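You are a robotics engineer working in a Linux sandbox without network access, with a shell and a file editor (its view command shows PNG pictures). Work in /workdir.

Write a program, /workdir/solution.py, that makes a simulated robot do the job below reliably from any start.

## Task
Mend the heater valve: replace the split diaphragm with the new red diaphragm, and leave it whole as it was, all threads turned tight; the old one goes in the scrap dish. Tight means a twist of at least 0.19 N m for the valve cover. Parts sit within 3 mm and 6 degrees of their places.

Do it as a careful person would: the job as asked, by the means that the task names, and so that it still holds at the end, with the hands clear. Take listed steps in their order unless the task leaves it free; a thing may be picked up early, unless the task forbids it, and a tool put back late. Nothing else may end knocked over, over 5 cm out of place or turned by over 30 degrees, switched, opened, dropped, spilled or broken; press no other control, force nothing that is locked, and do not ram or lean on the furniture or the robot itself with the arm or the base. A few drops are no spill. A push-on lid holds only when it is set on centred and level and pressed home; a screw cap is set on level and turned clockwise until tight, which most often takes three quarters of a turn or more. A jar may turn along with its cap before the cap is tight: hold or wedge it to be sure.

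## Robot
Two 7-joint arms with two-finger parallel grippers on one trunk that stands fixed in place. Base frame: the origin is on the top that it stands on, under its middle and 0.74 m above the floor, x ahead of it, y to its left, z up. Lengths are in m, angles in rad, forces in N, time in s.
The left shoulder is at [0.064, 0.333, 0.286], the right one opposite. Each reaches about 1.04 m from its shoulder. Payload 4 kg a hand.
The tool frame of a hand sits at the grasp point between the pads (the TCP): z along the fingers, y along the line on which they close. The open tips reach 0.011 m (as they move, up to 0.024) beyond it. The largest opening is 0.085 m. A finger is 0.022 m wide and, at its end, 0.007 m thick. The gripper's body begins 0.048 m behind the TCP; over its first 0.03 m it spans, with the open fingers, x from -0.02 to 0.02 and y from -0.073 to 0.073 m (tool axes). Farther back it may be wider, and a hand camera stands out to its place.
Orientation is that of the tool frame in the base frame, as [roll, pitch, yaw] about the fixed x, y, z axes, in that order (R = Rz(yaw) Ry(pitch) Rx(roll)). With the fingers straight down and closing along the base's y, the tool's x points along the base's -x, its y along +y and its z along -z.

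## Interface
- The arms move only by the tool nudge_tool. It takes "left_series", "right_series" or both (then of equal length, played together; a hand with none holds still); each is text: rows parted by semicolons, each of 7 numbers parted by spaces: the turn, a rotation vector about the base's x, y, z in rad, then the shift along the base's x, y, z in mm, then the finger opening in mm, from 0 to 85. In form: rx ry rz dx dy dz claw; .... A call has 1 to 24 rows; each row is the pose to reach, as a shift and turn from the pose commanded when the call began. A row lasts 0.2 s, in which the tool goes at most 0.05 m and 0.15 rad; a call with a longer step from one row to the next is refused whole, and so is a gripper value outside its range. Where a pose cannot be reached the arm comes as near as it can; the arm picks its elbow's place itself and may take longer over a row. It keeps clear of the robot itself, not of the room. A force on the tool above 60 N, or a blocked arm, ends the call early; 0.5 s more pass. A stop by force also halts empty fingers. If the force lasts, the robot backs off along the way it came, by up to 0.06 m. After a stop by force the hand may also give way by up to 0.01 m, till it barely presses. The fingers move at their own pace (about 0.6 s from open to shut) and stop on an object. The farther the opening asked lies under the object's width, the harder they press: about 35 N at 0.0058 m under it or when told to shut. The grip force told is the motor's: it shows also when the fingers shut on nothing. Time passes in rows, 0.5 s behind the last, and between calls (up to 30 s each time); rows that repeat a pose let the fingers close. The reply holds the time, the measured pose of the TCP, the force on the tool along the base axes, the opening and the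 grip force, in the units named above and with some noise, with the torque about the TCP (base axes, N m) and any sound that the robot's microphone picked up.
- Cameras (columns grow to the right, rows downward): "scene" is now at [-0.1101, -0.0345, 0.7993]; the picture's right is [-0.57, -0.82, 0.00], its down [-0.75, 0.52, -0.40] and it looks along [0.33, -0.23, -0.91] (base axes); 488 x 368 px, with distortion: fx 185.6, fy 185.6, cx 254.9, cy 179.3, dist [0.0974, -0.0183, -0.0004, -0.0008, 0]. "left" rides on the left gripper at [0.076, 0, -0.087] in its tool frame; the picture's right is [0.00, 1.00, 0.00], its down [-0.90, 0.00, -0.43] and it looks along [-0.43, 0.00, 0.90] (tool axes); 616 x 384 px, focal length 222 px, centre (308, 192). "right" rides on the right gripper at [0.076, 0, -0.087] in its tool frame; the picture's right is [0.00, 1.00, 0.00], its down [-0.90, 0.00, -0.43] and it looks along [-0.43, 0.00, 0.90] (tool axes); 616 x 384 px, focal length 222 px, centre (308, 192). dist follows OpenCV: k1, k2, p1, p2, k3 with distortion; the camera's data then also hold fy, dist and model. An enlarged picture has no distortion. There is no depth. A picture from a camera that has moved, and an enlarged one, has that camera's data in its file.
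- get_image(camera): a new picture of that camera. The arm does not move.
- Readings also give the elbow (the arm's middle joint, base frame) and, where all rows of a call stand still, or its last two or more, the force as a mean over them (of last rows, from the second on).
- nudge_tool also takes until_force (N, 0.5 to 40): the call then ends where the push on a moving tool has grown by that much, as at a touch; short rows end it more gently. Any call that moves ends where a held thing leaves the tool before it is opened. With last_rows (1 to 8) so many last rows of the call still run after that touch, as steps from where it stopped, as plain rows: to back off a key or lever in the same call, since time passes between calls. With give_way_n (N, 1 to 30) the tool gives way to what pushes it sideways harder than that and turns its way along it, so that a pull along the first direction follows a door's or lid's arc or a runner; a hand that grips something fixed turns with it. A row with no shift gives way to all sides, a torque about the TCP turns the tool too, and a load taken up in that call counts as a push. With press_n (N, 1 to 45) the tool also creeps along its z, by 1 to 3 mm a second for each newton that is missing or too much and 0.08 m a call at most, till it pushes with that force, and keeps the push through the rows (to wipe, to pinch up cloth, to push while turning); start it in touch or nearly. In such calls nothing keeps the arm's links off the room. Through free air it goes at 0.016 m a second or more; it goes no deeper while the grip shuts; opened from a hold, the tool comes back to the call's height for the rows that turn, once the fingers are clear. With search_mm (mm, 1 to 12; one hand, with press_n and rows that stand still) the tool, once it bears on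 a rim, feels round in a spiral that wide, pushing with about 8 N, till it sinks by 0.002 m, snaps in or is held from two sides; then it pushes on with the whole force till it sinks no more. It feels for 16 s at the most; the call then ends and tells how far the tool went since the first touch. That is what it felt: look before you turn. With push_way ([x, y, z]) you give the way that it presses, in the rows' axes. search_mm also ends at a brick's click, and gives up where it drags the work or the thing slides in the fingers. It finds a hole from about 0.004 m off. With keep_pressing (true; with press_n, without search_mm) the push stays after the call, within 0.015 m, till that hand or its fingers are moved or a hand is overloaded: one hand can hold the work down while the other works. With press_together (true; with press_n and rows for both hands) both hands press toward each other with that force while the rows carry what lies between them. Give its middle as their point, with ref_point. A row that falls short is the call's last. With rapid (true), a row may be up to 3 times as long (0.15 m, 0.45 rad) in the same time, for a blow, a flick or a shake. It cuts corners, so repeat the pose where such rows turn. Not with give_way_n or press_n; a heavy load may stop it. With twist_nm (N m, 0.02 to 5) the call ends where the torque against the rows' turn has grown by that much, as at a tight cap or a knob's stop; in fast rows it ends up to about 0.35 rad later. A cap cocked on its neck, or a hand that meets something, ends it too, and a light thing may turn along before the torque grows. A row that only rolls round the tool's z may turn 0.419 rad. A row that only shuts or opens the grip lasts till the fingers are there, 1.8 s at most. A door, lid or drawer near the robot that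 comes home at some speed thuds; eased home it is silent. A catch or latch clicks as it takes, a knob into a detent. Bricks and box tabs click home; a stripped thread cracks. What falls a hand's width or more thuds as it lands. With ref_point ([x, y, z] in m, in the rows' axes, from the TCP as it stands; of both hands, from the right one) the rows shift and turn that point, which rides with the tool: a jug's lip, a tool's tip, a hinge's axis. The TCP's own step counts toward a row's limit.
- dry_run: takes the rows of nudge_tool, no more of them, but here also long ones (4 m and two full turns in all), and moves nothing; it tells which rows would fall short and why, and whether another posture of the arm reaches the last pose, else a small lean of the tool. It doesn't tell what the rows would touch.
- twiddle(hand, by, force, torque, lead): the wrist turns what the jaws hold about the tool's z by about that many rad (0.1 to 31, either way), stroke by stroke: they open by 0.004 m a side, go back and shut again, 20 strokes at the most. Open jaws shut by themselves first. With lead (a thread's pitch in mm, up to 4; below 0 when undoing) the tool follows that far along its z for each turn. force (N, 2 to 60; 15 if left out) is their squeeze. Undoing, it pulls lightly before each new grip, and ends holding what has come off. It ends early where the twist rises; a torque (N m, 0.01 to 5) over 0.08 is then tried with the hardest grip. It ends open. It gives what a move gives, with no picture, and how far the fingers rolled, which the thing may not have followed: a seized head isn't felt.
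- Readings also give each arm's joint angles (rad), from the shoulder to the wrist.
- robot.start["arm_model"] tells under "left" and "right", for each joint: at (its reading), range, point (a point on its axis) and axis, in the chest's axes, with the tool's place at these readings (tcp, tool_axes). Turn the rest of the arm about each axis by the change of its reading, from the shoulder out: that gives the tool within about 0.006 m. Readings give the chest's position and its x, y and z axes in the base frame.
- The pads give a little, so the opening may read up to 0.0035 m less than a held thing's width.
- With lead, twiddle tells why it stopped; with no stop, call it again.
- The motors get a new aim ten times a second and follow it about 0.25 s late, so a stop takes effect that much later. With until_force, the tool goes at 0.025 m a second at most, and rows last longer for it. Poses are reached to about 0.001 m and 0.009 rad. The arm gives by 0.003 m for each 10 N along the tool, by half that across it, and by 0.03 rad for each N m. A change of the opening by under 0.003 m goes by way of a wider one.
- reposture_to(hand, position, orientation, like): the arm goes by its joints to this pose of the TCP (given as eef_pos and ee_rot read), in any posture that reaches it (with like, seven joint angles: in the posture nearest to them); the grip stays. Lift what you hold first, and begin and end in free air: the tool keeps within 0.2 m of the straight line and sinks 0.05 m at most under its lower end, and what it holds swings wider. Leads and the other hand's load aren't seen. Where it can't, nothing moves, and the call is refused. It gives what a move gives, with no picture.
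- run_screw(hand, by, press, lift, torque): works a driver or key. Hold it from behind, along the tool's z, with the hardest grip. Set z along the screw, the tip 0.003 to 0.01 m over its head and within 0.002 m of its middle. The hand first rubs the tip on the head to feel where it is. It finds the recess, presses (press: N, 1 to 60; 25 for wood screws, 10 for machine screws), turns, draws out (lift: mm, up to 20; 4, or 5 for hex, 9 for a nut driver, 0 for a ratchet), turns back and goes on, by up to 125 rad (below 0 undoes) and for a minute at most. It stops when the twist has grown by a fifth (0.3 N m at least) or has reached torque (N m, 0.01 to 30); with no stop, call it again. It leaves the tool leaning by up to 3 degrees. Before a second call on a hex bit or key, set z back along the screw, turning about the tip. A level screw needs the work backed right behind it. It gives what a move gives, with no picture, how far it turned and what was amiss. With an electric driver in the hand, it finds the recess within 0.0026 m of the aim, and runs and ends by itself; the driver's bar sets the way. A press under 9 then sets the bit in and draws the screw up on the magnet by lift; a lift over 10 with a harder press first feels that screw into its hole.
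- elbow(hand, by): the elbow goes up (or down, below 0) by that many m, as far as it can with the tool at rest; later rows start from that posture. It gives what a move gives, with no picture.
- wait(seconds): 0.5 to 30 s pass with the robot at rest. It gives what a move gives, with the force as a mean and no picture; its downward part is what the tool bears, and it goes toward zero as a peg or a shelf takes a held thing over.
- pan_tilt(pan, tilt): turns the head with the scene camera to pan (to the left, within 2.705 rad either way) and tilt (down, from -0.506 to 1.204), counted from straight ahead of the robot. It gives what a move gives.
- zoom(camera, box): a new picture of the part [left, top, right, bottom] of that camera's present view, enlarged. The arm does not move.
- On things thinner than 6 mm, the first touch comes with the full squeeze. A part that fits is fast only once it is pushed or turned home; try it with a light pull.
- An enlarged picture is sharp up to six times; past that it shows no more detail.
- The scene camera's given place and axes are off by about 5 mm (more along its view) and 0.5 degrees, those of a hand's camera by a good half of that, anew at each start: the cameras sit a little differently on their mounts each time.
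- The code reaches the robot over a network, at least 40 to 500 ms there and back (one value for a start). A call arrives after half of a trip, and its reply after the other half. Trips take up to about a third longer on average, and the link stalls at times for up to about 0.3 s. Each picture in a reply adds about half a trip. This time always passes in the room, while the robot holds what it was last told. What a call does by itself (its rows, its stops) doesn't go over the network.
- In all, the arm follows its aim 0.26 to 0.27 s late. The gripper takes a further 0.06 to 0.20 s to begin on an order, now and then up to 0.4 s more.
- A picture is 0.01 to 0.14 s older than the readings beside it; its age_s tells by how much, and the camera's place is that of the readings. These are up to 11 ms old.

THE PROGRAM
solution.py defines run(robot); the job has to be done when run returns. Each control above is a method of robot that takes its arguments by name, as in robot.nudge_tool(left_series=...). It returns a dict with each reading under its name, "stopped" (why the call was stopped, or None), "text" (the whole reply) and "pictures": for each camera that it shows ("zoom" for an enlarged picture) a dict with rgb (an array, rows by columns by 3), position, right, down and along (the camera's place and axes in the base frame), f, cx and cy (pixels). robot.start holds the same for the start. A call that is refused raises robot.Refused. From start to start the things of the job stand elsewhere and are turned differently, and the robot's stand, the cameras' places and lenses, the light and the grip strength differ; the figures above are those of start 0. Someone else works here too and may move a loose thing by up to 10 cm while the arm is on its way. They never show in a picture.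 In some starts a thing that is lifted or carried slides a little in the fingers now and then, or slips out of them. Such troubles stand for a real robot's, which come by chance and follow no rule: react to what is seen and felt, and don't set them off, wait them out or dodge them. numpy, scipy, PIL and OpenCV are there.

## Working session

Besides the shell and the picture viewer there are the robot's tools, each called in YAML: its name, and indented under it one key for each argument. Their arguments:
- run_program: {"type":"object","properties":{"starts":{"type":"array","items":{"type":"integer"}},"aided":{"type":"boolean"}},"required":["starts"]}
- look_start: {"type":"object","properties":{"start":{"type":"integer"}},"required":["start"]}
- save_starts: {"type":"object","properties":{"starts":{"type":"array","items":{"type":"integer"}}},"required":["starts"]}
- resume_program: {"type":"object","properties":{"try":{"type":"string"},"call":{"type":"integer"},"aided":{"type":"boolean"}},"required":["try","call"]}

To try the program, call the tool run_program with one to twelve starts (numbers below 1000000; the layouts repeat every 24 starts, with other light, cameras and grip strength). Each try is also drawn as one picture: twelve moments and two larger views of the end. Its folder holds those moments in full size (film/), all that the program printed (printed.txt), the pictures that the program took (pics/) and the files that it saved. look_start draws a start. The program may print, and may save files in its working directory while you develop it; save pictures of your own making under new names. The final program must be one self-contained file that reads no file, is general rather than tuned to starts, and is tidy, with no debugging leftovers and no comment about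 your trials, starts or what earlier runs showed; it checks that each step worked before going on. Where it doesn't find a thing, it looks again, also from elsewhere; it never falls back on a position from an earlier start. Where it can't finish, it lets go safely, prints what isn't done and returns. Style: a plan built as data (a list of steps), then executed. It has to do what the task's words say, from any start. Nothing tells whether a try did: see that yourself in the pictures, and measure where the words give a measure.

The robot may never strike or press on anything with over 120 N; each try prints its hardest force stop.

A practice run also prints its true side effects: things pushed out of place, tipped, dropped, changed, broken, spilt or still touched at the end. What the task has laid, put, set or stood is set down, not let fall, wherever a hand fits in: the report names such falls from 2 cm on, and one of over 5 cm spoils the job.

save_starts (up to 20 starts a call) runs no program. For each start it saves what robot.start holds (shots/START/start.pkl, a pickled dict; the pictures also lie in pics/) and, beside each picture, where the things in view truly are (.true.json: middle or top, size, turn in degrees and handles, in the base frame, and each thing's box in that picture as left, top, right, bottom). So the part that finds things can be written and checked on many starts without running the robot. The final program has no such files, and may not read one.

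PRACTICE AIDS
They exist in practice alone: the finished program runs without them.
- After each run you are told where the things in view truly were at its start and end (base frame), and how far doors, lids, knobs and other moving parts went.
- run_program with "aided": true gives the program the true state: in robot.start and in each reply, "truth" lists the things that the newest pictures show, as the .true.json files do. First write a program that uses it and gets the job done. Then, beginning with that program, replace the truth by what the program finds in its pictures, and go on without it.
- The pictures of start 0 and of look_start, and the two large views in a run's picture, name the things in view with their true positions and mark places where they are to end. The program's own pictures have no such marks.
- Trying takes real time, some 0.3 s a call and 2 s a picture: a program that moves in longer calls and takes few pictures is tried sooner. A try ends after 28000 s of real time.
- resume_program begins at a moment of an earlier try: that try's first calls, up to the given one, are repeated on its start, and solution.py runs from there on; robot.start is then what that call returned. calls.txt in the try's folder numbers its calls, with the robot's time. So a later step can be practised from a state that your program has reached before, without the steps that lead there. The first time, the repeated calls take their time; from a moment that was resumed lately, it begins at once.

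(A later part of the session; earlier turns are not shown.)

View /tmp/m.png

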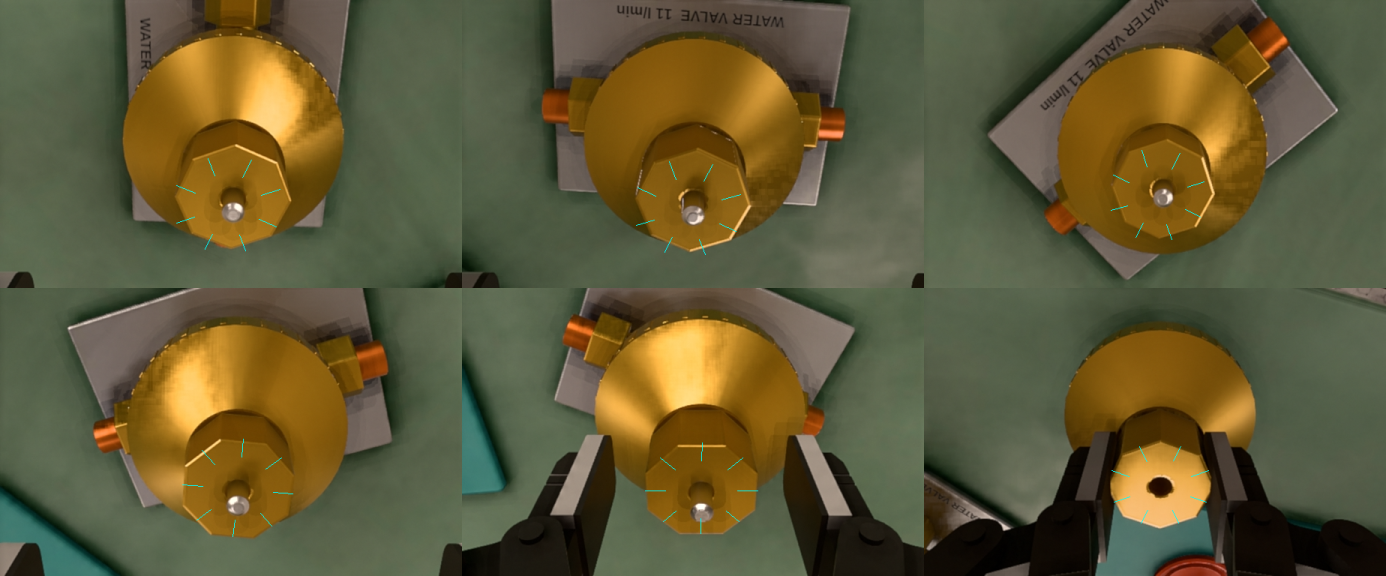

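```bash
cd /workdir; wc -l src/*.py; cat src/00_head.py src/10_parts.py
```

```text
   88 src/00_head.py
   90 src/10_parts.py
  336 src/20_vision.py
  351 src/40_arm.py
  764 src/50_job.py
 1629 total
"""Mend the heater valve: open it, swap the diaphragm, and close it tight again.

One hand does the work and sees with its own camera.  Lengths are in m, angles in rad.
A pose is a pair (point, axes): a place, and a 3 x 3 matrix with the axes as its columns.
"""
from collections import namedtuple
from contextlib import suppress
from itertools import product

import cv2
import numpy as np
from scipy import ndimage
from scipy.optimize import least_squares
from scipy.spatial.transform import Rotation, Slerp

UP = np.array([0.0, 0.0, 1.0])
TURN = 2 * np.pi


class Trouble(Exception):
    """A step did not work out; it may be tried again."""


# ---------------------------------------------------------------- geometry

def length(v):
    return np.linalg.norm(v, axis=-1)


def unit(v):
    return v / np.maximum(length(v), 1e-12)[..., None]


def dot(a, b):
    return (a * b).sum(-1)


def wrap(angle, period=TURN):
    return (angle + period / 2) % period - period / 2


def heading(yaw):
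    """Level unit vectors that point along yaw."""
    return np.stack([np.cos(yaw), np.sin(yaw), 0 * np.asarray(yaw)], -1)


def turn_by(vector):
    return Rotation.from_rotvec(vector).as_matrix()


def turn_of(axes):
    return Rotation.from_matrix(axes).as_rotvec()


def tipped_to(axis):
    """The least turn that takes the vertical to this axis."""
    normal = np.cross(UP, axis) + [1e-9, 0.0, 0.0]
    return turn_by(unit(normal) * np.arctan2(length(normal), axis[..., 2])[..., None])


def tilt_of(axis):
    return float(np.arccos(np.clip(axis[2], -1, 1)))


def compose(a, b):
    return a[0] + (a[1] @ b[0][..., None])[..., 0], a[1] @ b[1]


def invert(pose):
    return -pose[1].T @ pose[0], pose[1].T


def raised(pose, by):
    return pose[0] + by * UP, pose[1]


def hand_axes(yaw, lean):
    """Tool axes with a level closing line, the camera on the side of yaw, and the wrist
    leaning toward that side by lean."""
    yaw, lean = np.broadcast_arrays(yaw, lean)
    side, c, s = heading(yaw), np.cos(lean)[..., None], np.sin(lean)[..., None]
    x, z = c * side - s * UP, -s * side - c * UP
    return np.stack([x, np.cross(z, x), z], -1)


def yaw_and_lean(axes):
    yaw = np.arctan2(axes[..., 0, 1], -axes[..., 1, 1])
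    return yaw, np.arctan2(-dot(axes[..., 2], heading(yaw)), -axes[..., 2, 2])

# ---------------------------------------------------------------- the things

# A round part, measured from the middle of its foot.
#   edges: circles at which a shade ends, as (shade, radius, height on the side that faces the
#          camera, height on the far side, +1 if the shade lies inside and -1 if outside)
#   posts: upright cylinders (radius, bottom, top) that make it up; the last one is gripped
#   seat:  height of its foot in the valve;  bite: height down to which the pads may reach
Part = namedtuple("Part", "name edges posts seat bite")
UNSEEN = np.nan

COVER = Part("valve cover", (("yellow", 0.0378, 0.0012, 0.0141, 1), ("light", 0.0035, 0.0545, 0.0545, -1)),
             ((0.0375, 0.0, 0.014), (0.026, 0.014, 0.031), (0.0155, 0.031, 0.054)), 0.045, 0.036)
PIN = Part("push pin", (("white", 0.01845, 0.0027, 0.0027, 1),),
           ((0.0185, 0.0, 0.003), (0.0105, 0.003, 0.019), (0.003, 0.019, 0.056)), 0.053, 0.023)
NEW = Part("red diaphragm", (("red", 0.028, 0.0024, 0.005, 1),),
           ((0.028, 0.0, 0.005), (0.007, 0.005, 0.018)), 0.050, 0.0075)
OLD = NEW._replace(name="split diaphragm", edges=(("black", *NEW.edges[0][1:]),))

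# The shut valve is known by its cover, the open one by its rim and what lies within.
SHUT = Part("valve", (("yellow", 0.0378, UNSEEN, 0.0594, 1),), ((0.0375, 0.0, 0.076), (0.0155, 0.076, 0.099)), None, None)
WHOLE = SHUT._replace(edges=(("yellow", 0.0378, 0.046, 0.0594, 1), ("yellow", 0.003, UNSEEN, 0.1076, -1)))
RIM = ("brass", 0.0332, UNSEEN, 0.056, 1)
EMPTY = Part("valve", (RIM, ("brass", 0.02165, 0.051, 0.051, -1)), ((0.035, 0.0, 0.05), (0.007, 0.05, 0.068)), None, None)
WORN = EMPTY._replace(edges=(RIM, ("brass", 0.02845, 0.0546, 0.0549, -1)))
MENDED = EMPTY._replace(edges=(RIM, ("brass", 0.029, 0.0562, 0.0545, -1)))
DISH = Part("scrap dish", None, ((0.072, 0.0, 0.02),), None, None)

# The things that have the shade of a part.
LOOKALIKES = {PIN.name: ("valve", DISH.name), COVER.name: ("valve",)}

SURFACES = {"table": 0.0, "mat": 0.008}
PLATE_RADIUS, PLATE_HEIGHT, RIM_HEIGHT = 0.075, 0.035, 0.056
THREAD_LENGTH, THREAD_PITCH = 0.005, 0.002
DISH_SIDE, DISH_FLOOR = 0.11, 0.004

# The leaflet stands on a foot and leans back.  Its drawings (across, up the slope, radius)
# have the colours of the real parts.
LEAFLET_WIDTH, LEAFLET_DEPTH, LEAFLET_SLOPE, LEAFLET_LEAN = 0.42, 0.193, 0.305, np.pi / 6
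LEAFLET_DRAWINGS = np.array([[0.134, 0.064, 0.03], [0.0, 0.082, 0.022], [-0.135, 0.082, 0.012],
                             [0.0, 0.229, 0.008], [-0.128, 0.195, 0.008]])
LEAFLET_BLANKS = np.array([[u, s] for u in (-0.195, -0.066, 0.06, 0.195) for s in (0.012, 0.14, 0.19, 0.235)])
FACE = turn_by([-LEAFLET_LEAN, 0, 0])


def leaflet_distance(leaflet, points):
    """Distance of points from the leaflet, whose pose is the middle of its front edge."""
    u, v, z = np.moveaxis((points - leaflet[0]) @ leaflet[1], -1, 0)
    front = z * np.sin(LEAFLET_LEAN) - v * np.cos(LEAFLET_LEAN)
    top = LEAFLET_SLOPE * np.cos(LEAFLET_LEAN)
    section = np.maximum(np.maximum(front, -v), np.maximum(v - LEAFLET_DEPTH, z - top))
    side = np.abs(u) - LEAFLET_WIDTH / 2
    return np.hypot(np.maximum(section, 0), np.maximum(side, 0)) + np.minimum(np.maximum(section, side), 0)


def height_of(part):
    return part.posts[-1][2]


def boxes_of(posts):
    return np.array([[[-radius, -radius, bottom], [radius, radius, top]] for radius, bottom, top in posts])


def tip_reach(opening):
    """How far the fingertips stand out beyond the TCP."""
    return 0.0235 - 0.0125 * (opening / 0.085) ** 2


def finger_boxes(opening):
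    """Boxes in the tool frame that enclose what the camera sees of its own gripper."""
    half, reach = opening / 2, tip_reach(opening)
    one = np.array([[[-0.012, half - 0.001, -0.05], [0.012, half + 0.0085, reach + 0.0005]],
                    [[-0.012, half, -0.05], [0.012, half + 0.016, reach - 0.007]],
                    [[-0.02, half, -0.08], [0.02, 0.04 + 0.9 * half, reach - 0.046]]])
    return np.vstack([one, np.sort(one * [1, -1, 1], axis=1), [[[-0.04, -0.075, -0.08], [0.018, 0.075, -0.05]]]])


def hidden(eye, points, screens):
    """Which points are screened from the eye; each named screen is a pose with boxes in it."""
    found = np.zeros(points.shape[:-1], bool)
    for (origin, axes), boxes in screens.values():
        start = (eye - origin) @ axes
        slowness = 1 / (np.moveaxis((points - eye) @ axes, -1, 0) + 1e-12)
        for low, high in boxes:
            enter, leave = 0.0, 0.995
            for k in range(3):
                a, b = (low[k] - start[k]) * slowness[k], (high[k] - start[k]) * slowness[k]
                enter, leave = np.maximum(enter, np.minimum(a, b)), np.minimum(leave, np.maximum(a, b))
            found |= enter < leave
    return found
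```

```bash
cd /workdir; cat src/20_vision.py
```

```text
# ---------------------------------------------------------------- seeing

CELL = 0.004
GRID = np.stack(np.meshgrid(np.arange(-0.25, 0.9, CELL), np.arange(-0.85, 0.85, CELL), [0.0],
                            indexing="ij"), -1)[:, :, 0]
ROUND = heading(np.linspace(0, TURN, 96, endpoint=False))
EDGE_NOISE = 0.0004


def above(value, limit, softness):
    return np.clip(0.5 + (value - limit) / (2 * softness), 0, 1)


def shades_of(rgb):
    """How far each pixel belongs to each kind of surface, from 0 to 1."""
    smooth = cv2.GaussianBlur(rgb, (0, 0), 0.8) + 4
    red, blue = np.log(smooth[..., 0] / smooth[..., 1]), np.log(smooth[..., 2] / smooth[..., 1])
    light = smooth.max(-1)
    lit, dark = above(light, 22, 6), np.clip(0.4 * np.percentile(light, 70), 18, 60)
    green = lit * above(-red - blue, 0.2, 0.06) * above(-red, 0.07, 0.04)
    warm = lit * above(red - blue, 0.65, 0.15) * above(red, 0.03, 0.06)
    teal = above(blue - red, 0.42, 0.1)
    grey = (1 - green) * (1 - warm)
    reddish = above(red, 0.62, 0.15)
    return {"green": green, "table": green * (1 - teal), "mat": green * teal, "warm": warm, "grey": grey,
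            "red": warm * reddish, "brass": warm * (1 - reddish), "light": np.log(light),
            "yellow": above(light, 14, 4) * above(-blue, 0.42, 0.14) * (1 - reddish),
            "white": (1 - warm) * above(red, -0.07, 0.035) * above(light, 60, 12),
            "black": (1 - green) * above(np.log(dark), np.log(light), 0.25)}


def sample(image, pixels):
    flat = pixels.reshape(-1, 2) - 0.5
    return ndimage.map_coordinates(image, flat.T[::-1], order=1, mode="nearest").reshape(pixels.shape[:-1])


def shifted(pose, motion):
    """The pose, shifted by the first three numbers and turned by the last three, in its own axes."""
    return compose(pose, (motion[:3], turn_by(motion[3:])))


class View:
    """A picture with its camera.  Its mount tells how the camera truly sits, as a small motion."""

    def __init__(self, picture, mount, screens):
        self.rgb = np.asarray(picture["rgb"], np.float32)
        self.shades = shades_of(self.rgb)
        self.told = (np.array(picture["position"]),
                     np.array([picture["right"], picture["down"], picture["along"]]).T)
        self.focal, self.centre = picture["f"], np.array([picture["cx"], picture["cy"]])
        self.mount, self.screens = mount, screens

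    @property
    def camera(self):
        return shifted(self.told, self.mount)

    def project(self, points, mount=None):
        """Pixels of points, and the size of a pixel there."""
        place, axes = self.camera if mount is None else shifted(self.told, mount)
        local = (points - place) @ axes
        size = np.maximum(local[..., 2], 1e-6) / self.focal
        return self.centre + local[..., :2] / size[..., None], size

    def sees(self, points, screens=None):
        pixels = self.project(points)[0]
        inside = ((pixels > 3) & (pixels < np.array(self.rgb.shape[1::-1]) - 3)).all(-1)
        inside[inside] = ~hidden(self.camera[0], points[inside], {**self.screens, **(screens or {})})
        return inside

    def shade_at(self, shade, points):
        """The shade at the points, zero where they are not seen, and where they are seen."""
        seen = self.sees(points)
        values = np.zeros(seen.shape, np.float32)
        values[seen] = sample(self.shades[shade], self.project(points[seen])[0])
        return values, seen.astype(np.float32)

    def outline(self, part, pose, reach):
        """Looks for the part's edges within reach of where this pose puts them."""
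        eye = (self.camera[0] - pose[0]) @ pose[1]
        local, outward, shades = [], [], []
        for shade, radius, near, far, sign in part.edges:
            height = np.where(ROUND @ eye > radius, near, far)
            chosen = np.isfinite(height) & (np.arange(len(ROUND)) % (1 if radius > 0.01 else 4) == 0)
            local.append((radius * ROUND + height[:, None] * UP)[chosen])
            outward.append(sign * ROUND[chosen])
            shades += [shade] * chosen.sum()
        local, outward = np.vstack(local), np.vstack(outward)
        seen = self.sees(pose[0] + local @ pose[1].T, {part.name: (pose, boxes_of(part.posts[-1:]))})
        local, outward, shades = local[seen], outward[seen], np.array(shades)[seen]
        if not seen.any():
            return Outline(local, outward[:, :2], outward[:, :2], 0)

        pixels, size = self.project(pose[0] + local @ pose[1].T)
        along, out = (self.project(pose[0] + (local + 1e-5 * way) @ pose[1].T)[0] - pixels
                      for way in (np.cross(UP, outward), outward))
        normals = unit(along[:, ::-1] * [1, -1])
        normals *= np.sign(dot(normals, out))[:, None]
        span, band = int(reach / size.mean()) + 2, int(np.clip(0.0008 / size.mean(), 2, 5))
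        steps = np.arange(-span - 2 * band, span + 2 * band + 1.0)
        lines = pixels[:, None] + steps[:, None] * normals[:, None]
        values = sum(sample(self.shades[shade], lines) * (shades == shade)[:, None] for shade in set(shades))
        mean = ndimage.uniform_filter1d(values, 2 * band - 1)
        middle = np.arange(2 * band, len(steps) - 2 * band)
        fall = mean[:, middle - band] - mean[:, middle + band]
        best = middle[np.argmax(fall - 0.2 * np.abs(steps[middle]) / span, 1)]
        rows = np.arange(len(best))
        found = fall[rows, best - middle[0]] > 0.5

        # The edge lies where the colour is half way from the inner one to the outer one.
        close = lines[rows[:, None], best[:, None] + np.arange(-2 * band, 2 * band + 1)]
        colours = np.stack([sample(self.rgb[..., k], close) for k in range(3)], -1)
        inner, outer = colours[:, :band].mean(1), colours[:, -band:].mean(1)
        contrast = (inner - outer)[:, None]
        share = dot(colours[:, band:-band] - outer[:, None], contrast) / (dot(contrast, contrast) + 1)
        offsets = steps[best] - band - 0.5 + np.clip(share, 0, 1).sum(1)
        places = pixels + offsets[:, None] * normals
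        return Outline(local[found], places[found], normals[found], len(found))

    def misfit(self, outline, pose, mount=None):
        """How far, in m, the edges found lie from where this pose puts them."""
        pixels, size = self.project(pose[0] + outline.local @ pose[1].T, mount)
        return dot(pixels - outline.pixels, outline.normals) * size


# Edge points found: on the part, in the picture, their normals, and how many points were in sight.
Outline = namedtuple("Outline", "local pixels normals sought")


def solve(errors, first):
    """Finds the numbers, each expected near zero within one, that leave the least errors."""
    def residuals(numbers):
        scaled = errors(numbers) / EDGE_NOISE
        return np.concatenate([np.sign(scaled) * np.sqrt(np.log1p(scaled ** 2)), numbers])
    return least_squares(residuals, first, max_nfev=25).x


def agreement(part, view, pose):
    """The share of the part's edges that the picture shows where this pose puts it."""
    outline = view.outline(part, pose, 0.001)
    return (np.abs(view.misfit(outline, pose)) < 0.0007).sum() / max(outline.sought, 20)


def fit(part, views, frame, slack, within=None, reaches=(0.007, 0.004, 0.002, 0.001)):
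    """Fits the part to its edges by moving a frame, in which it lies, by about slack (six numbers).
    Gives its pose and how well the pictures agree with that."""
    def pose_at(numbers):
        moved = shifted(frame, numbers * slack)
        return moved if within is None else compose(moved, within)

    numbers = np.zeros(6)
    for reach in reaches:
        outlines = [view.outline(part, pose_at(numbers), reach) for view in views]
        numbers = solve(lambda x: np.concatenate([view.misfit(outline, pose_at(x))
                                                  for view, outline in zip(views, outlines)]), numbers)
    pose = pose_at(numbers)
    return pose, min(agreement(part, view, pose) for view in views)


def flats_of(view, top):
    """The yaw of a flat of the cover's eight-sided boss, from the directions of the edges round its top."""
    ticks = np.arange(-0.02, 0.02, 0.00025)
    offsets = np.stack(np.meshgrid(ticks, ticks, [0.0], indexing="ij"), -1)[:, :, 0]
    light = sample(view.shades["light"], view.project(top + offsets)[0])
    across, along = (ndimage.gaussian_filter(light, 1.5, order) for order in ((1, 0), (0, 1)))
    slope = across + 1j * along
    outward = np.cos(np.angle(slope) - np.arctan2(offsets[..., 1], offsets[..., 0])) ** 2 > 0.8
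    chosen = outward & (np.abs(length(offsets) - 0.016) < 0.0022) & view.sees(top + offsets)
    return float(np.angle((np.abs(slope) * np.exp(8j * np.angle(slope)))[chosen].sum()) / 8)


def calibrate(views, valve):
    """Finds how the camera sits on the hand, from views of the whole valve standing still."""
    slack = np.array([0.003] * 3 + [0.006] * 3 + [0.02] * 2)
    poses = [fit(WHOLE, [view], fit(SHUT, [view], valve, FREE)[0], FREE, reaches=(0.002, 0.001))[0] for view in views]
    outlines = [view.outline(WHOLE, pose, 0.001) for view, pose in zip(views, poses)]

    def pose_at(numbers):
        return valve[0] + np.append(numbers[6:] * slack[6:], 0), valve[1]

    def errors(numbers):
        return np.concatenate([view.misfit(outline, pose_at(numbers), numbers[:6] * slack[:6])
                               for view, outline in zip(views, outlines)])

    rough = least_squares(lambda x: np.append(errors(x) / EDGE_NOISE, x), np.zeros(8), loss="soft_l1").x
    numbers = solve(errors, rough)
    return numbers[:6] * slack[:6], pose_at(numbers), float(np.median(np.abs(errors(numbers))))


SLIDING = np.array([0.02, 0.02, 0.0, 0.0, 0.0, 0.0])
FREE = np.array([0.02, 0.02, 0.01, 0.0, 0.0, 0.0])
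TUMBLING = np.array([0.02, 0.02, 0.01, 0.2, 0.2, 0.0])
SLIPPING = np.array([0.004, 0.0005, 0.004, 0.0, 0.06, 0.0])


def matches(views, shade, height, patterns):
    """For each place on the table, how well the shade at this height fits the best of the patterns,
    in the mean of the views that show it.  A pattern is a list of (mask, weight)."""
    maps = [view.shade_at(shade, GRID + height * UP) for view in views]
    best = 0
    for pattern in patterns:
        total = count = 0
        for values, seen in maps:
            score, shown = 0, True
            for mask, weight in pattern:
                kernel = (mask / mask.sum()).astype(np.float32)
                amount, share = (cv2.filter2D(layer, -1, kernel, borderType=cv2.BORDER_CONSTANT) for layer in (values, seen))
                score = score + weight * amount / np.maximum(share, 0.01)
                shown = shown & (share > 0.5)
            total, count = total + shown * score, count + shown
        best = np.maximum(best, total / np.maximum(count, 1))
    return best


PATCH = np.stack(np.meshgrid(*[np.arange(-24, 25) * CELL] * 2, indexing="ij"), -1)


def peaks(score, least):
    """The places where the score peaks above this value, as (score, place)."""
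    tops = (score == ndimage.maximum_filter(score, 11)) & (score > least)
    return list(zip(score[tops], GRID[tops]))


def spot_part(views, part, feet, least):
    """Likely places of the part's foot, at any of these heights, as (score, place)."""
    distance, (shade, radius, _, top, _) = length(PATCH), part.edges[0]
    around = (distance > radius + 0.005) & (distance < radius + 0.015)
    pattern = [(distance < radius - 0.002, 1.0), (around, -1.0)]
    if RIM in part.edges:
        pattern = [(np.abs(distance - 0.031) < 0.003, 1.2), (distance < 0.017, -0.8), (around, -0.5)]
    return [(score, place + foot * UP) for foot in feet
            for score, place in peaks(matches(views, shade, foot + top - 0.002, [pattern]), least)]


def spot_dish(views):
    """Likely places of the dish: a grey square with the table all round."""
    sides = [np.abs(PATCH @ turn_by(yaw * UP)[:2, :2]).max(-1) - DISH_SIDE / 2
             for yaw in np.arange(0, TURN / 4, TURN / 32)]
    patterns = [[(side < -0.002, 1.0), ((side > 0.004) & (side < 0.016), -1.0)] for side in sides]
    return peaks(matches(views, "grey", 0.015, patterns), 0.55)


def climb(scores, guesses, moves, steps, kept):
    """Improves the best guesses by moves of these sizes in turn; gives the very best, and its score."""
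    for step in steps:
        guesses = np.unique(guesses.round(6), axis=0)
        guesses = (guesses[np.argsort(-scores(guesses))[:kept], None] + step * moves).reshape(-1, moves.shape[1])
    final = scores(guesses)
    return guesses[np.argmax(final)], final.max()


def overlap(shade, view, place, cell):
    """Gives a function that tells how well solids cover the shade that the view shows round the place,
    from 0 to 1.  A solid is given by the corner points of each of its posts."""
    ticks = np.arange(-0.06, 0.06, cell)
    right, down, _ = view.camera[1].T
    values, seen = view.shade_at(shade, place + ticks[:, None, None] * down + ticks[:, None] * right)
    pixel, size = view.project(place)

    def scores(solids):
        corners = np.clip(((view.project(solids)[0] - pixel) * size - ticks[0]) / cell, -500, 500)
        drawn = np.zeros((len(solids), *seen.shape), np.uint8)
        for canvas, posts in zip(drawn, (16 * corners).astype(np.int32)):
            for post in posts:
                cv2.fillConvexPoly(canvas, cv2.convexHull(post), 1, shift=4)
        both, covered = (drawn.reshape(len(solids), -1) @ layer.ravel() for layer in (values, seen))
        return both / (covered + values.sum() - both + 1)

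    return scores


def fit_solid(part, views, place):
    """Finds, by its silhouettes, a part that may lie any way up near the place.  It is likelier to rest
    on a surface that is seen round it, and upright.  Gives its pose and a score up to 1."""
    middle = height_of(part) / 3 * UP
    rings = np.array([np.vstack([radius * ROUND[::6] + z * UP for z in ends]) for radius, *ends in part.posts]) - middle
    moves = np.vstack([np.zeros(6), np.eye(6), -np.eye(6)]) * [1, 1, 1, 40, 40, 40]
    mat = np.mean([view.shade_at("mat", place * [1, 1, 0] + 0.04 * ROUND)[0] for view in views])
    floors = [height for height, near in zip(SURFACES.values(), (mat < 0.6, mat > 0.15)) if near]

    def improve(starts, cell, steps):
        """Climbs from each start, which is a place for the middle and an axis; gives the best first."""
        tests = [overlap(part.edges[0][0], view, starts[0][:3], cell) for view in views]

        def scores(guesses):
            solids = guesses[:, None, None, :3] + np.einsum("nij,pkj->npki", tipped_to(guesses[:, 3:]), rings)
            afloat = np.abs(solids[..., 2].min((1, 2))[:, None] - floors).min(1)
            return (np.mean([test(solids) for test in tests], 0)
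                    - 10 * np.clip(afloat - 0.001, 0, 0.01) + 0.015 * (unit(guesses[:, 3:])[:, 2] > 0.97))

        return sorted((climb(scores, start[None], moves, steps, 1) for start in starts), key=lambda end: -end[1])

    axes = [UP, -UP] + [np.sin(tilt) * heading(yaw) + np.cos(tilt) * UP
                        for tilt in (0.9, 1.8, 2.6) for yaw in np.arange(0, TURN - 0.3, 0.75 / np.sin(tilt))]
    rough = improve([np.append(place + middle, axis) for axis in axes], 0.002, np.repeat([0.006, 0.003], 5))
    best, score = improve([guess for guess, _ in rough[:10]], 0.001, np.repeat([0.0015, 0.0007], 7))[0]
    axes = tipped_to(best[3:])
    return (best[:3] - axes @ middle, axes), score


def find_leaflet(views):
    """Finds the leaflet by its drawings, its paper and the table before it; None if none is seen."""
    def on_face(places):
        return np.insert(places, 1, 0, axis=-1) @ FACE.T

    drawn = on_face((LEAFLET_DRAWINGS[:, None, :2] + LEAFLET_DRAWINGS[:, None, 2:] * ROUND[::16, :2]).reshape(-1, 2))
    edge = np.linspace(-0.2, 0.2, 11)[:, None] * [1, 0, 0]
    samples = [("warm", drawn), ("grey", on_face(LEAFLET_BLANKS)), ("green", edge - [0, 0.012, 0]),
               ("grey", edge + on_face(np.array([0, 0.012])))]

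    def scores(places):
        axes = turn_by(places[:, 2:] * UP)
        total = 1
        for shade, local in samples:
            points = places[:, None] * [1, 1, 0] + np.einsum("nij,kj->nki", axes, local)
            hits = sights = 0
            for view in views:
                before = dot(view.camera[0] - points[:, 0], axes @ FACE[:, 1]) < 0
                values, seen = view.shade_at(shade, points)
                hits, sights = hits + before * values.sum(1), sights + before * seen.sum(1)
            total = total * hits / (sights + 0.15 * len(local))
        return total

    guesses = [np.zeros((1, 3))]
    yaws = np.linspace(0, TURN, 60, endpoint=False)
    for view in views:
        _, _, stats, centres = cv2.connectedComponentsWithStats((view.shades["warm"] > 0.5).astype(np.uint8))
        place, axes = view.camera
        for index in 1 + np.argsort(-stats[1:, cv2.CC_STAT_AREA])[:6]:
            ray = axes @ np.append((centres[index] - view.centre) / view.focal, 1)
            for drawing in on_face(LEAFLET_DRAWINGS[:, :2]):
                point = place + ray * (drawing[2] - place[2]) / min(ray[2], -0.05)
                guesses.append((point - turn_by(yaws[:, None] * UP) @ drawing) * [1, 1, 0] + yaws[:, None] * UP)
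    moves = np.stack(np.meshgrid(*[[-1, 0, 1]] * 3), -1).reshape(-1, 3) * [1, 1, 5]
    best, score = climb(scores, np.vstack(guesses), moves, (0.012, 0.008, 0.004, 0.002), 40)
    return (best * [1, 1, 0], turn_by(best[2] * UP)) if score > 0.35 else None
```

```bash
cd /workdir; cat src/40_arm.py
```

```text
# ---------------------------------------------------------------- the arm and its room

# Balls (x, y, z, radius in the tool frame) that enclose the hand and the wrist.
HAND_BALLS = np.array([
    [0, -0.048, -0.035, 0.020], [0, 0.048, -0.035, 0.020],
    [0, -0.048, -0.065, 0.026], [0, 0.048, -0.065, 0.026],
    [0, 0, -0.085, 0.045], [0, 0, -0.130, 0.046], [-0.052, 0, -0.085, 0.030],
    [0.080, -0.010, -0.085, 0.025], [0.080, 0.010, -0.085, 0.025],
    [0.055, -0.028, -0.150, 0.028], [0.055, 0.028, -0.150, 0.028],
    [0, 0, -0.180, 0.048], [0, 0, -0.240, 0.052], [0, 0, -0.310, 0.062]])
# The camera mast between the arms, as upright posts (x, y, radius, bottom, top).
MAST = [(0.0, 0.0, 0.055, 0.0, 0.12), (0.04, 0.0, 0.04, 0.05, 0.12), (-0.07, 0.0, 0.045, 0.05, 0.14),
        (-0.01, 0.0, 0.035, 0.0, 0.40), (-0.05, 0.0, 0.06, 0.40, 0.90)]
LINK_RADIUS, CLEARANCE = 0.055, 0.012
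PARK_RADIUS, PARK_HEIGHT = 0.35, 0.38
DETOURS = (np.array([[0.0, 0.0], [0.05, 0.0], [0.1, 0.0]]), 0.1 * ROUND[::12, :2], 0.2 * ROUND[::12, :2])
ROW_SHIFT, ROW_TURN = 0.04, 0.125
WIDE_OPEN, SHUT_TIGHT = 0.085, 0.0
ORIGIN = (np.zeros(3), np.eye(3))


def strides_along(points, axes, step):
    """How many rows each stride from one pose to the next needs, with rows of this length."""
    spins = length(turn_of(axes[1:] @ axes[:-1].transpose(0, 2, 1)))
    return np.maximum(length(np.diff(points, axis=0)) / step, spins / ROW_TURN) + 1e-6


class Room:
    """What the arm must keep off: upright posts, the leaflet and the table."""

    def __init__(self):
        self.fixed = list(MAST)
        self.things = {}
        self.leaflet = None

    def distance(self, points, skip=()):
        posts = np.array(self.fixed + [post for name, own in self.things.items()
                                       if name not in skip for post in own])
        x, y, z = (points[..., k, None] for k in range(3))
        across = np.sqrt((x - posts[:, 0]) ** 2 + (y - posts[:, 1]) ** 2) - posts[:, 2]
        along = np.maximum(z - posts[:, 4], posts[:, 3] - z)
        outside = np.sqrt(np.maximum(across, 0) ** 2 + np.maximum(along, 0) ** 2)
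        nearest = (outside + np.minimum(np.maximum(across, along), 0)).min(-1)
        if self.leaflet is not None:
            nearest = np.minimum(nearest, leaflet_distance(self.leaflet, points) - 0.008)
        return nearest

    def screens(self):
        """What hides the table from a camera."""
        boxes = np.array([[[x - 0.9 * r, y - 0.9 * r, bottom], [x + 0.9 * r, y + 0.9 * r, top]]
                          for x, y, r, bottom, top in self.fixed])
        screens = {"robot": (ORIGIN, boxes)}
        if self.leaflet is not None:
            half = LEAFLET_WIDTH / 2 + 0.012
            screens["leaflet"] = ((self.leaflet[0], self.leaflet[1] @ FACE),
                                  [[[-half, 0, -0.01], [half, 0.01, LEAFLET_SLOPE + 0.012]]])
            screens["its foot"] = (self.leaflet, [[[-half, -0.008, -0.01], [half, LEAFLET_DEPTH + 0.01, 0.005]]])
        return screens


class Arm:
    """One arm: its readings, its commanded pose, what it holds, and what poses suit it."""

    def __init__(self, robot, hand, room):
        self.robot, self.hand, self.room = robot, hand, room
        model = robot.start["arm_model"][hand]
        joints = np.array(model["point"]) + robot.start["chest position"]
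        self.shoulder = np.array([*joints[0, :2], joints[1, 2]])
        self.upper = length(joints[3] - joints[1])
        self.fore = length(joints[5] - joints[3])
        self.wrist = length(np.array(model["tcp"]) - model["point"][5])
        self.roll_sign = np.sign(np.array(model["axis"][6]) @ np.array(model["tool_axes"])[:, 2])
        room.fixed += [(*self.shoulder[:2], 0.050, 0.0, 0.20), (*self.shoulder[:2], 0.068, 0.20, 0.35)]
        self.reply = robot.start
        self.aim = self.pose
        self.park_bearing = 0.7 * self.bearing(self.aim[0])[1]
        self.opening = WIDE_OPEN
        self.held = self.in_hand = self.held_width = self.lost = None
        self.mount = np.zeros(6)
        self.first_view = self.view(robot.start["pictures"][hand])
        self.camera = compose(invert(self.pose), self.first_view.told)

    # -- readings

    def read(self, name):
        return np.array(self.reply[f"{self.hand}_{name}"])

    @property
    def pose(self):
        return self.read("eef_pos"), Rotation.from_euler("xyz", self.read("ee_rot")).as_matrix()

    @property
    def width(self):
        return float(self.read("grip_width"))

    @property
    def force(self):
        return self.read("wrist_force")

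    @property
    def foot(self):
        """Where the foot of the held part is."""
        return compose(self.pose, self.in_hand)[0]

    @property
    def sag(self):
        """How far the held part could slide down and still be in the fingers."""
        top = self.in_hand[0] + height_of(self.held) * self.in_hand[1][:, 2]
        return max(tip_reach(self.held_width) - top[2], 0.004)

    @property
    def carry_height(self):
        return self.sag + 0.014

    def is_at(self, pose, within):
        """Whether the tool, out to a span from its TCP, is at this pose."""
        point, axes = self.pose
        return max(length(point - pose[0]), 0.14 * length(turn_of(axes.T @ pose[1]))) < within

    def twist_about(self, point):
        """The torque on the hand about the vertical through this point."""
        return float((self.read("moment") + np.cross(self.pose[0] - point, self.force))[2])

    # -- pictures

    def own_screens(self, pose):
        screens = {"fingers": (pose, finger_boxes(self.width))}
        if self.held:
            screens[self.held.name] = compose(pose, self.in_hand), boxes_of(self.held.posts)
        return screens

    def view(self, picture):
        return View(picture, self.mount, {**self.room.screens(), **self.own_screens(self.pose)})

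    def look(self):
        return self.view(self.robot.get_image(camera=self.hand)["pictures"][self.hand])

    def pixels_of(self, points):
        """Where points given in the tool frame lie in the camera's picture."""
        local = (points - self.camera[0]) @ self.camera[1]
        return self.first_view.centre + self.first_view.focal * local[..., :2] / np.maximum(local[..., 2:], 1e-6)

    def zoom(self, points):
        """An enlarged picture that takes in these points."""
        size = np.array(self.first_view.rgb.shape[1::-1])
        pixels = self.pixels_of((points - self.pose[0]) @ self.pose[1])
        low, high = pixels.min(0), pixels.max(0)
        half = size * np.clip(((high - low) / size).max(), 1 / 6, 0.9) / 2
        middle = np.clip((low + high) / 2, half, size - half)
        box = [int(value) for value in (*(middle - half), *(middle + half))]
        return self.view(self.robot.zoom(camera=self.hand, box=box)["pictures"]["zoom"])

    def sight(self, points, axes, targets):
        """For each tool pose, which of the targets its camera sees."""
        local = np.einsum("nkj,nji->nki", targets - points[:, None], axes)
        pixels, size = self.pixels_of(local), np.array(self.first_view.rgb.shape[1::-1])
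        return ((pixels > 20) & (pixels < size - 20)).all(-1) & ~hidden(self.camera[0], local, self.own_screens(ORIGIN))

    # -- judging poses

    def bearing(self, points):
        """Distance and direction of points from the arm's foot."""
        offset = points[..., :2] - self.shoulder[:2]
        return length(offset), np.arctan2(offset[..., 1], offset[..., 0])

    def over(self, radius, bearing, height):
        return self.shoulder * [1, 1, 0] + np.expand_dims(radius, -1) * heading(bearing) + np.multiply.outer(height, UP)

    def parked(self, roll):
        """A pose high over the table and drawn back, with the hand turned by roll."""
        return self.over(PARK_RADIUS, self.park_bearing, PARK_HEIGHT), hand_axes(self.park_bearing + roll, 0.0)

    def strain(self, points, axes, skip=(), opening=None):
        """For each tool pose: 0 if it is easy to reach, elbow up, and clear of everything;
        about 1 where a joint's limit or an obstacle is met."""
        z = axes[..., 2] + 0 * points
        wrist = points - self.wrist * z
        offset = wrist - self.shoulder
        span, level = length(offset), length(offset[..., :2])
        out = unit(offset * [1, 1, 0])
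        across = np.cross(UP, out)
        bend = np.arccos(np.clip((self.upper ** 2 + span ** 2 - self.fore ** 2) / (2 * self.upper * span), -1, 1))
        rise = np.arctan2(offset[..., 2], level) + bend
        elbow = self.shoulder + self.upper * (np.cos(rise)[..., None] * out + np.sin(rise)[..., None] * UP)
        forearm = unit(wrist - elbow)
        hinge = unit(np.cross(forearm, z))
        flex, twist, roll = np.arccos(np.clip([dot(forearm, z), dot(hinge, across), -dot(hinge, axes[..., 1])], -1, 1))

        links = np.stack([elbow, (elbow + wrist) / 2, (self.shoulder + 2 * elbow) / 3], -2)
        gap = np.minimum(self.hand_gap(points, axes, skip, opening), self.room.distance(links, skip).min(-1) - LINK_RADIUS)
        if self.room.leaflet is not None:
            # Behind a leaning hand the elbow may swing out and down by as much.
            for way in (-1, 1):
                swing = way * length(z[..., :2])[..., None] * across - (1 + z[..., 2:]) * UP
                swung = elbow + self.upper * np.sin(bend)[..., None] * swing
                links = np.stack([swung, (swung + wrist) / 2], -2)
                gap = np.minimum(gap, leaflet_distance(self.room.leaflet, links).min(-1) - LINK_RADIUS)

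        excess = [(0.260 - span) / 0.016, (span - 0.705) / 0.025, (0.15 - level) / 0.06, (-0.5 - out[..., 0]) / 0.3,
                  (0.35 - flex) / 0.25, (flex - 1.8) / 0.2, (twist - 1.7) / 0.5, (roll - 2.45) / 0.45, 1 - gap / CLEARANCE]
        return np.maximum(excess, 0).max(0)

    def hand_gap(self, points, axes, skip, opening):
        """For each tool pose, how far the hand and what it holds keep from the obstacles and the table."""
        half = (self.width if opening is None else opening) / 2 + 0.006
        balls = np.vstack([HAND_BALLS, [[0, -half, 0.006, 0.013], [0, half, 0.006, 0.013]]])
        if self.held:
            rim = self.held.posts[0][0] * ROUND[::12] - max(self.sag - 0.008, 0) * UP
            balls = np.vstack([balls, np.insert(self.in_hand[0] + rim @ self.in_hand[1].T, 3, 0.002, axis=1)])
        centres = points[..., None, :] + np.einsum("...ij,kj->...ki", axes, balls[:, :3])
        over_table = centres[..., :len(HAND_BALLS), 2] - HAND_BALLS[:, 3] + 0.006
        return np.minimum((self.room.distance(centres, skip) - balls[:, 3]).min(-1), over_table.min(-1))

    def roll_at(self, points, axes):
        """The hand's yaw, counted from straight away from the arm's foot."""
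        return wrap(yaw_and_lean(axes)[0] - self.bearing(points)[1])

    @property
    def roll(self):
        """The same for the commanded pose, on the side that the last joint is wound to."""
        wound = -self.roll_sign * self.read("joint angles")[6]
        return wound + wrap(self.roll_at(*self.aim) - wound)

    # -- moving

    def play(self, poses, opening=None, **options):
        """Runs through the poses, a row each; tells why the arm stopped early, if it did."""
        if opening is not None:
            self.opening = min(opening, WIDE_OPEN)
        for first in range(0, len(poses), 24):
            part = poses[first:first + 24]
            rows = [[*turn_of(axes @ self.aim[1].T), *(1000 * (point - self.aim[0])), 1000 * self.opening]
                    for point, axes in part]
            series = ";".join(" ".join(f"{value:.4f}" for value in row) for row in rows)
            self.reply = self.robot.nudge_tool(**{self.hand + "_series": series}, **options)
            self.aim = self.pose if self.reply["stopped"] or "press_n" in options else part[-1]
            if self.held and (self.width < 0.7 * self.held_width or "left the tool" in str(self.reply["stopped"])):
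                self.lost, self.held = self.held, None
                raise Trouble(f"the {self.lost.name} slipped out of the fingers")
            if self.reply["stopped"]:
                return self.reply["stopped"]
        return None

    def line(self, goal, step=ROW_SHIFT):
        """The rows of a straight move to the goal."""
        shift, spin = goal[0] - self.aim[0], turn_of(goal[1] @ self.aim[1].T)
        count = int(max(1, np.ceil(length(shift) / step), np.ceil(length(spin) / ROW_TURN)))
        return [(self.aim[0] + shift * k / count, turn_by(spin * k / count) @ self.aim[1])
                for k in range(1, count + 1)]

    def move(self, goal, step=ROW_SHIFT, opening=None, **options):
        return self.play(self.line(goal, step), opening, **options)

    def rise_to(self, height, step=ROW_SHIFT):
        self.move(raised(self.aim, max(height - self.aim[0][2], 0)), step)

    def unwind(self):
        """Close to its foot the arm may wind up its shoulder joints; turns them back, high in free air."""
        if abs(self.read("joint angles")[2]) > 1.5:
            self.rise_to(PARK_HEIGHT)
            point, axes = self.parked(0.0)
            self.reply = self.robot.reposture_to(
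                hand=self.hand, position=point.tolist(), orientation=Rotation.from_matrix(axes).as_euler("xyz").tolist(),
                like=[-self.park_bearing, 0.1, 0.0, 1.5, 0.0, 1.5, 0.0])
            self.aim = self.pose

    def rest(self, **options):
        """Plays rows that stand still, which also gives the force as a mean."""
        self.play([self.aim] * 4, **options)

    def fingers(self, opening):
        self.play([self.aim] * 2, opening)

    def route(self, goal, bulge, opening):
        """A way that swings round the arm's foot, bulging outward and sideways, at heights that keep it
        clear, and low with a load.  Gives its cost and its poses."""
        ends = []
        for pose, roll in ((self.aim, self.roll), (goal, self.roll_at(*goal))):
            yaw, lean = yaw_and_lean(pose[1])
            askew = turn_of(hand_axes(yaw, lean).T @ pose[1])
            ends.append(np.array([*self.bearing(pose[0]), roll, lean, *askew]))
        path = np.linspace(*ends, 41)
        path[:, :2] += np.outer(np.sin(np.linspace(0, np.pi, len(path))), bulge / [1, PARK_RADIUS])
        track = self.over(path[:, 0], path[:, 1], 0.0)
        axes = hand_axes(path[:, 1] + path[:, 2], path[:, 3]) @ turn_by(path[:, 4:])
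        strides = strides_along(track, axes, ROW_SHIFT) * ROW_SHIFT

        first, last = self.aim[0][2], goal[0][2]
        lowest = min(first, last)
        if self.held:
            lowest = min(lowest, self.carry_height - min((axes @ self.in_hand[0])[:, 2]))
        heights = np.sort(np.append(np.arange(lowest, 0.45, 0.012), (first, last)))
        points = track[:, None] + heights[:, None] * UP
        toll = 2 + 300 * self.strain(points, axes[:, None], opening=opening) ** 2 + heights * (25 if self.held else -1)
        climb = np.cumsum(toll * np.gradient(heights), 1)
        level = np.searchsorted(heights, first)
        total, came_from = np.abs(climb[0] - climb[0, level]), [np.full(len(heights), level)]
        for k, stride in enumerate(strides, 1):
            options = total + stride * toll[k] + np.abs(climb[k, :, None] - climb[k])
            total = options.min(1)
            came_from.append(options.argmin(1))

        level = np.searchsorted(heights, last)
        cost, cells = total[level], []
        for k in reversed(range(len(path))):
            way = 1 if came_from[k][level] > level else -1
            cells += [(k, index) for index in range(level, came_from[k][level] + way, way)]
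            level = came_from[k][level]
        stations, levels = np.array(cells[::-1]).T
        return cost, points[stations, levels], axes[stations]

    def way_to(self, goal, opening):
        """The poses of the best way to the goal; None if none is clear."""
        ways = []
        for bulges in DETOURS:
            ways += [self.route(goal, bulge, opening) for bulge in bulges]
            _, points, axes = min(ways, key=lambda way: way[0])
            strain = self.strain(points, axes, opening=opening)
            excess = strain.max() - max(strain[0], strain[-1])
            if excess < 0.5:
                break
        return (points, axes) if excess < 1 else None

    def travel(self, goal, opening=None):
        """Goes to the goal by a way that is clear."""
        if not self.is_at(self.aim, 0.004):
            self.aim = self.pose
        way = self.way_to(goal, max(self.width, opening or 0))
        if way is None:
            raise Trouble("there is no clear way")
        points, axes = way
        rows = np.append(0, np.cumsum(strides_along(points, axes, 0.015 if self.held else 0.025)))
        marks = np.interp(np.linspace(0, rows[-1], int(rows[-1]) + 2)[1:], rows, np.arange(len(rows)))
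        between = Slerp(np.arange(len(axes)), Rotation.from_matrix(axes))(marks).as_matrix()
        places = np.stack([np.interp(marks, np.arange(len(points)), values) for values in points.T], -1)
        stopped = self.play(list(zip(places, between)), opening)
        if not stopped and not self.is_at(goal, 0.0016):
            self.aim = self.pose
            stopped = self.move(goal)
        if stopped or not self.is_at(goal, 0.006):
            self.aim = self.pose
            raise Trouble(f"the arm did not get there ({stopped})")

    def settle(self, point):
        """Corrects the commanded pose till the hand stands right over the point."""
        for _ in range(3):
            error = (point - self.pose[0]) * [1, 1, 0]
            if length(error) < 0.0006:
                break
            self.move((self.aim[0] + 0.7 * error, self.aim[1]))
```

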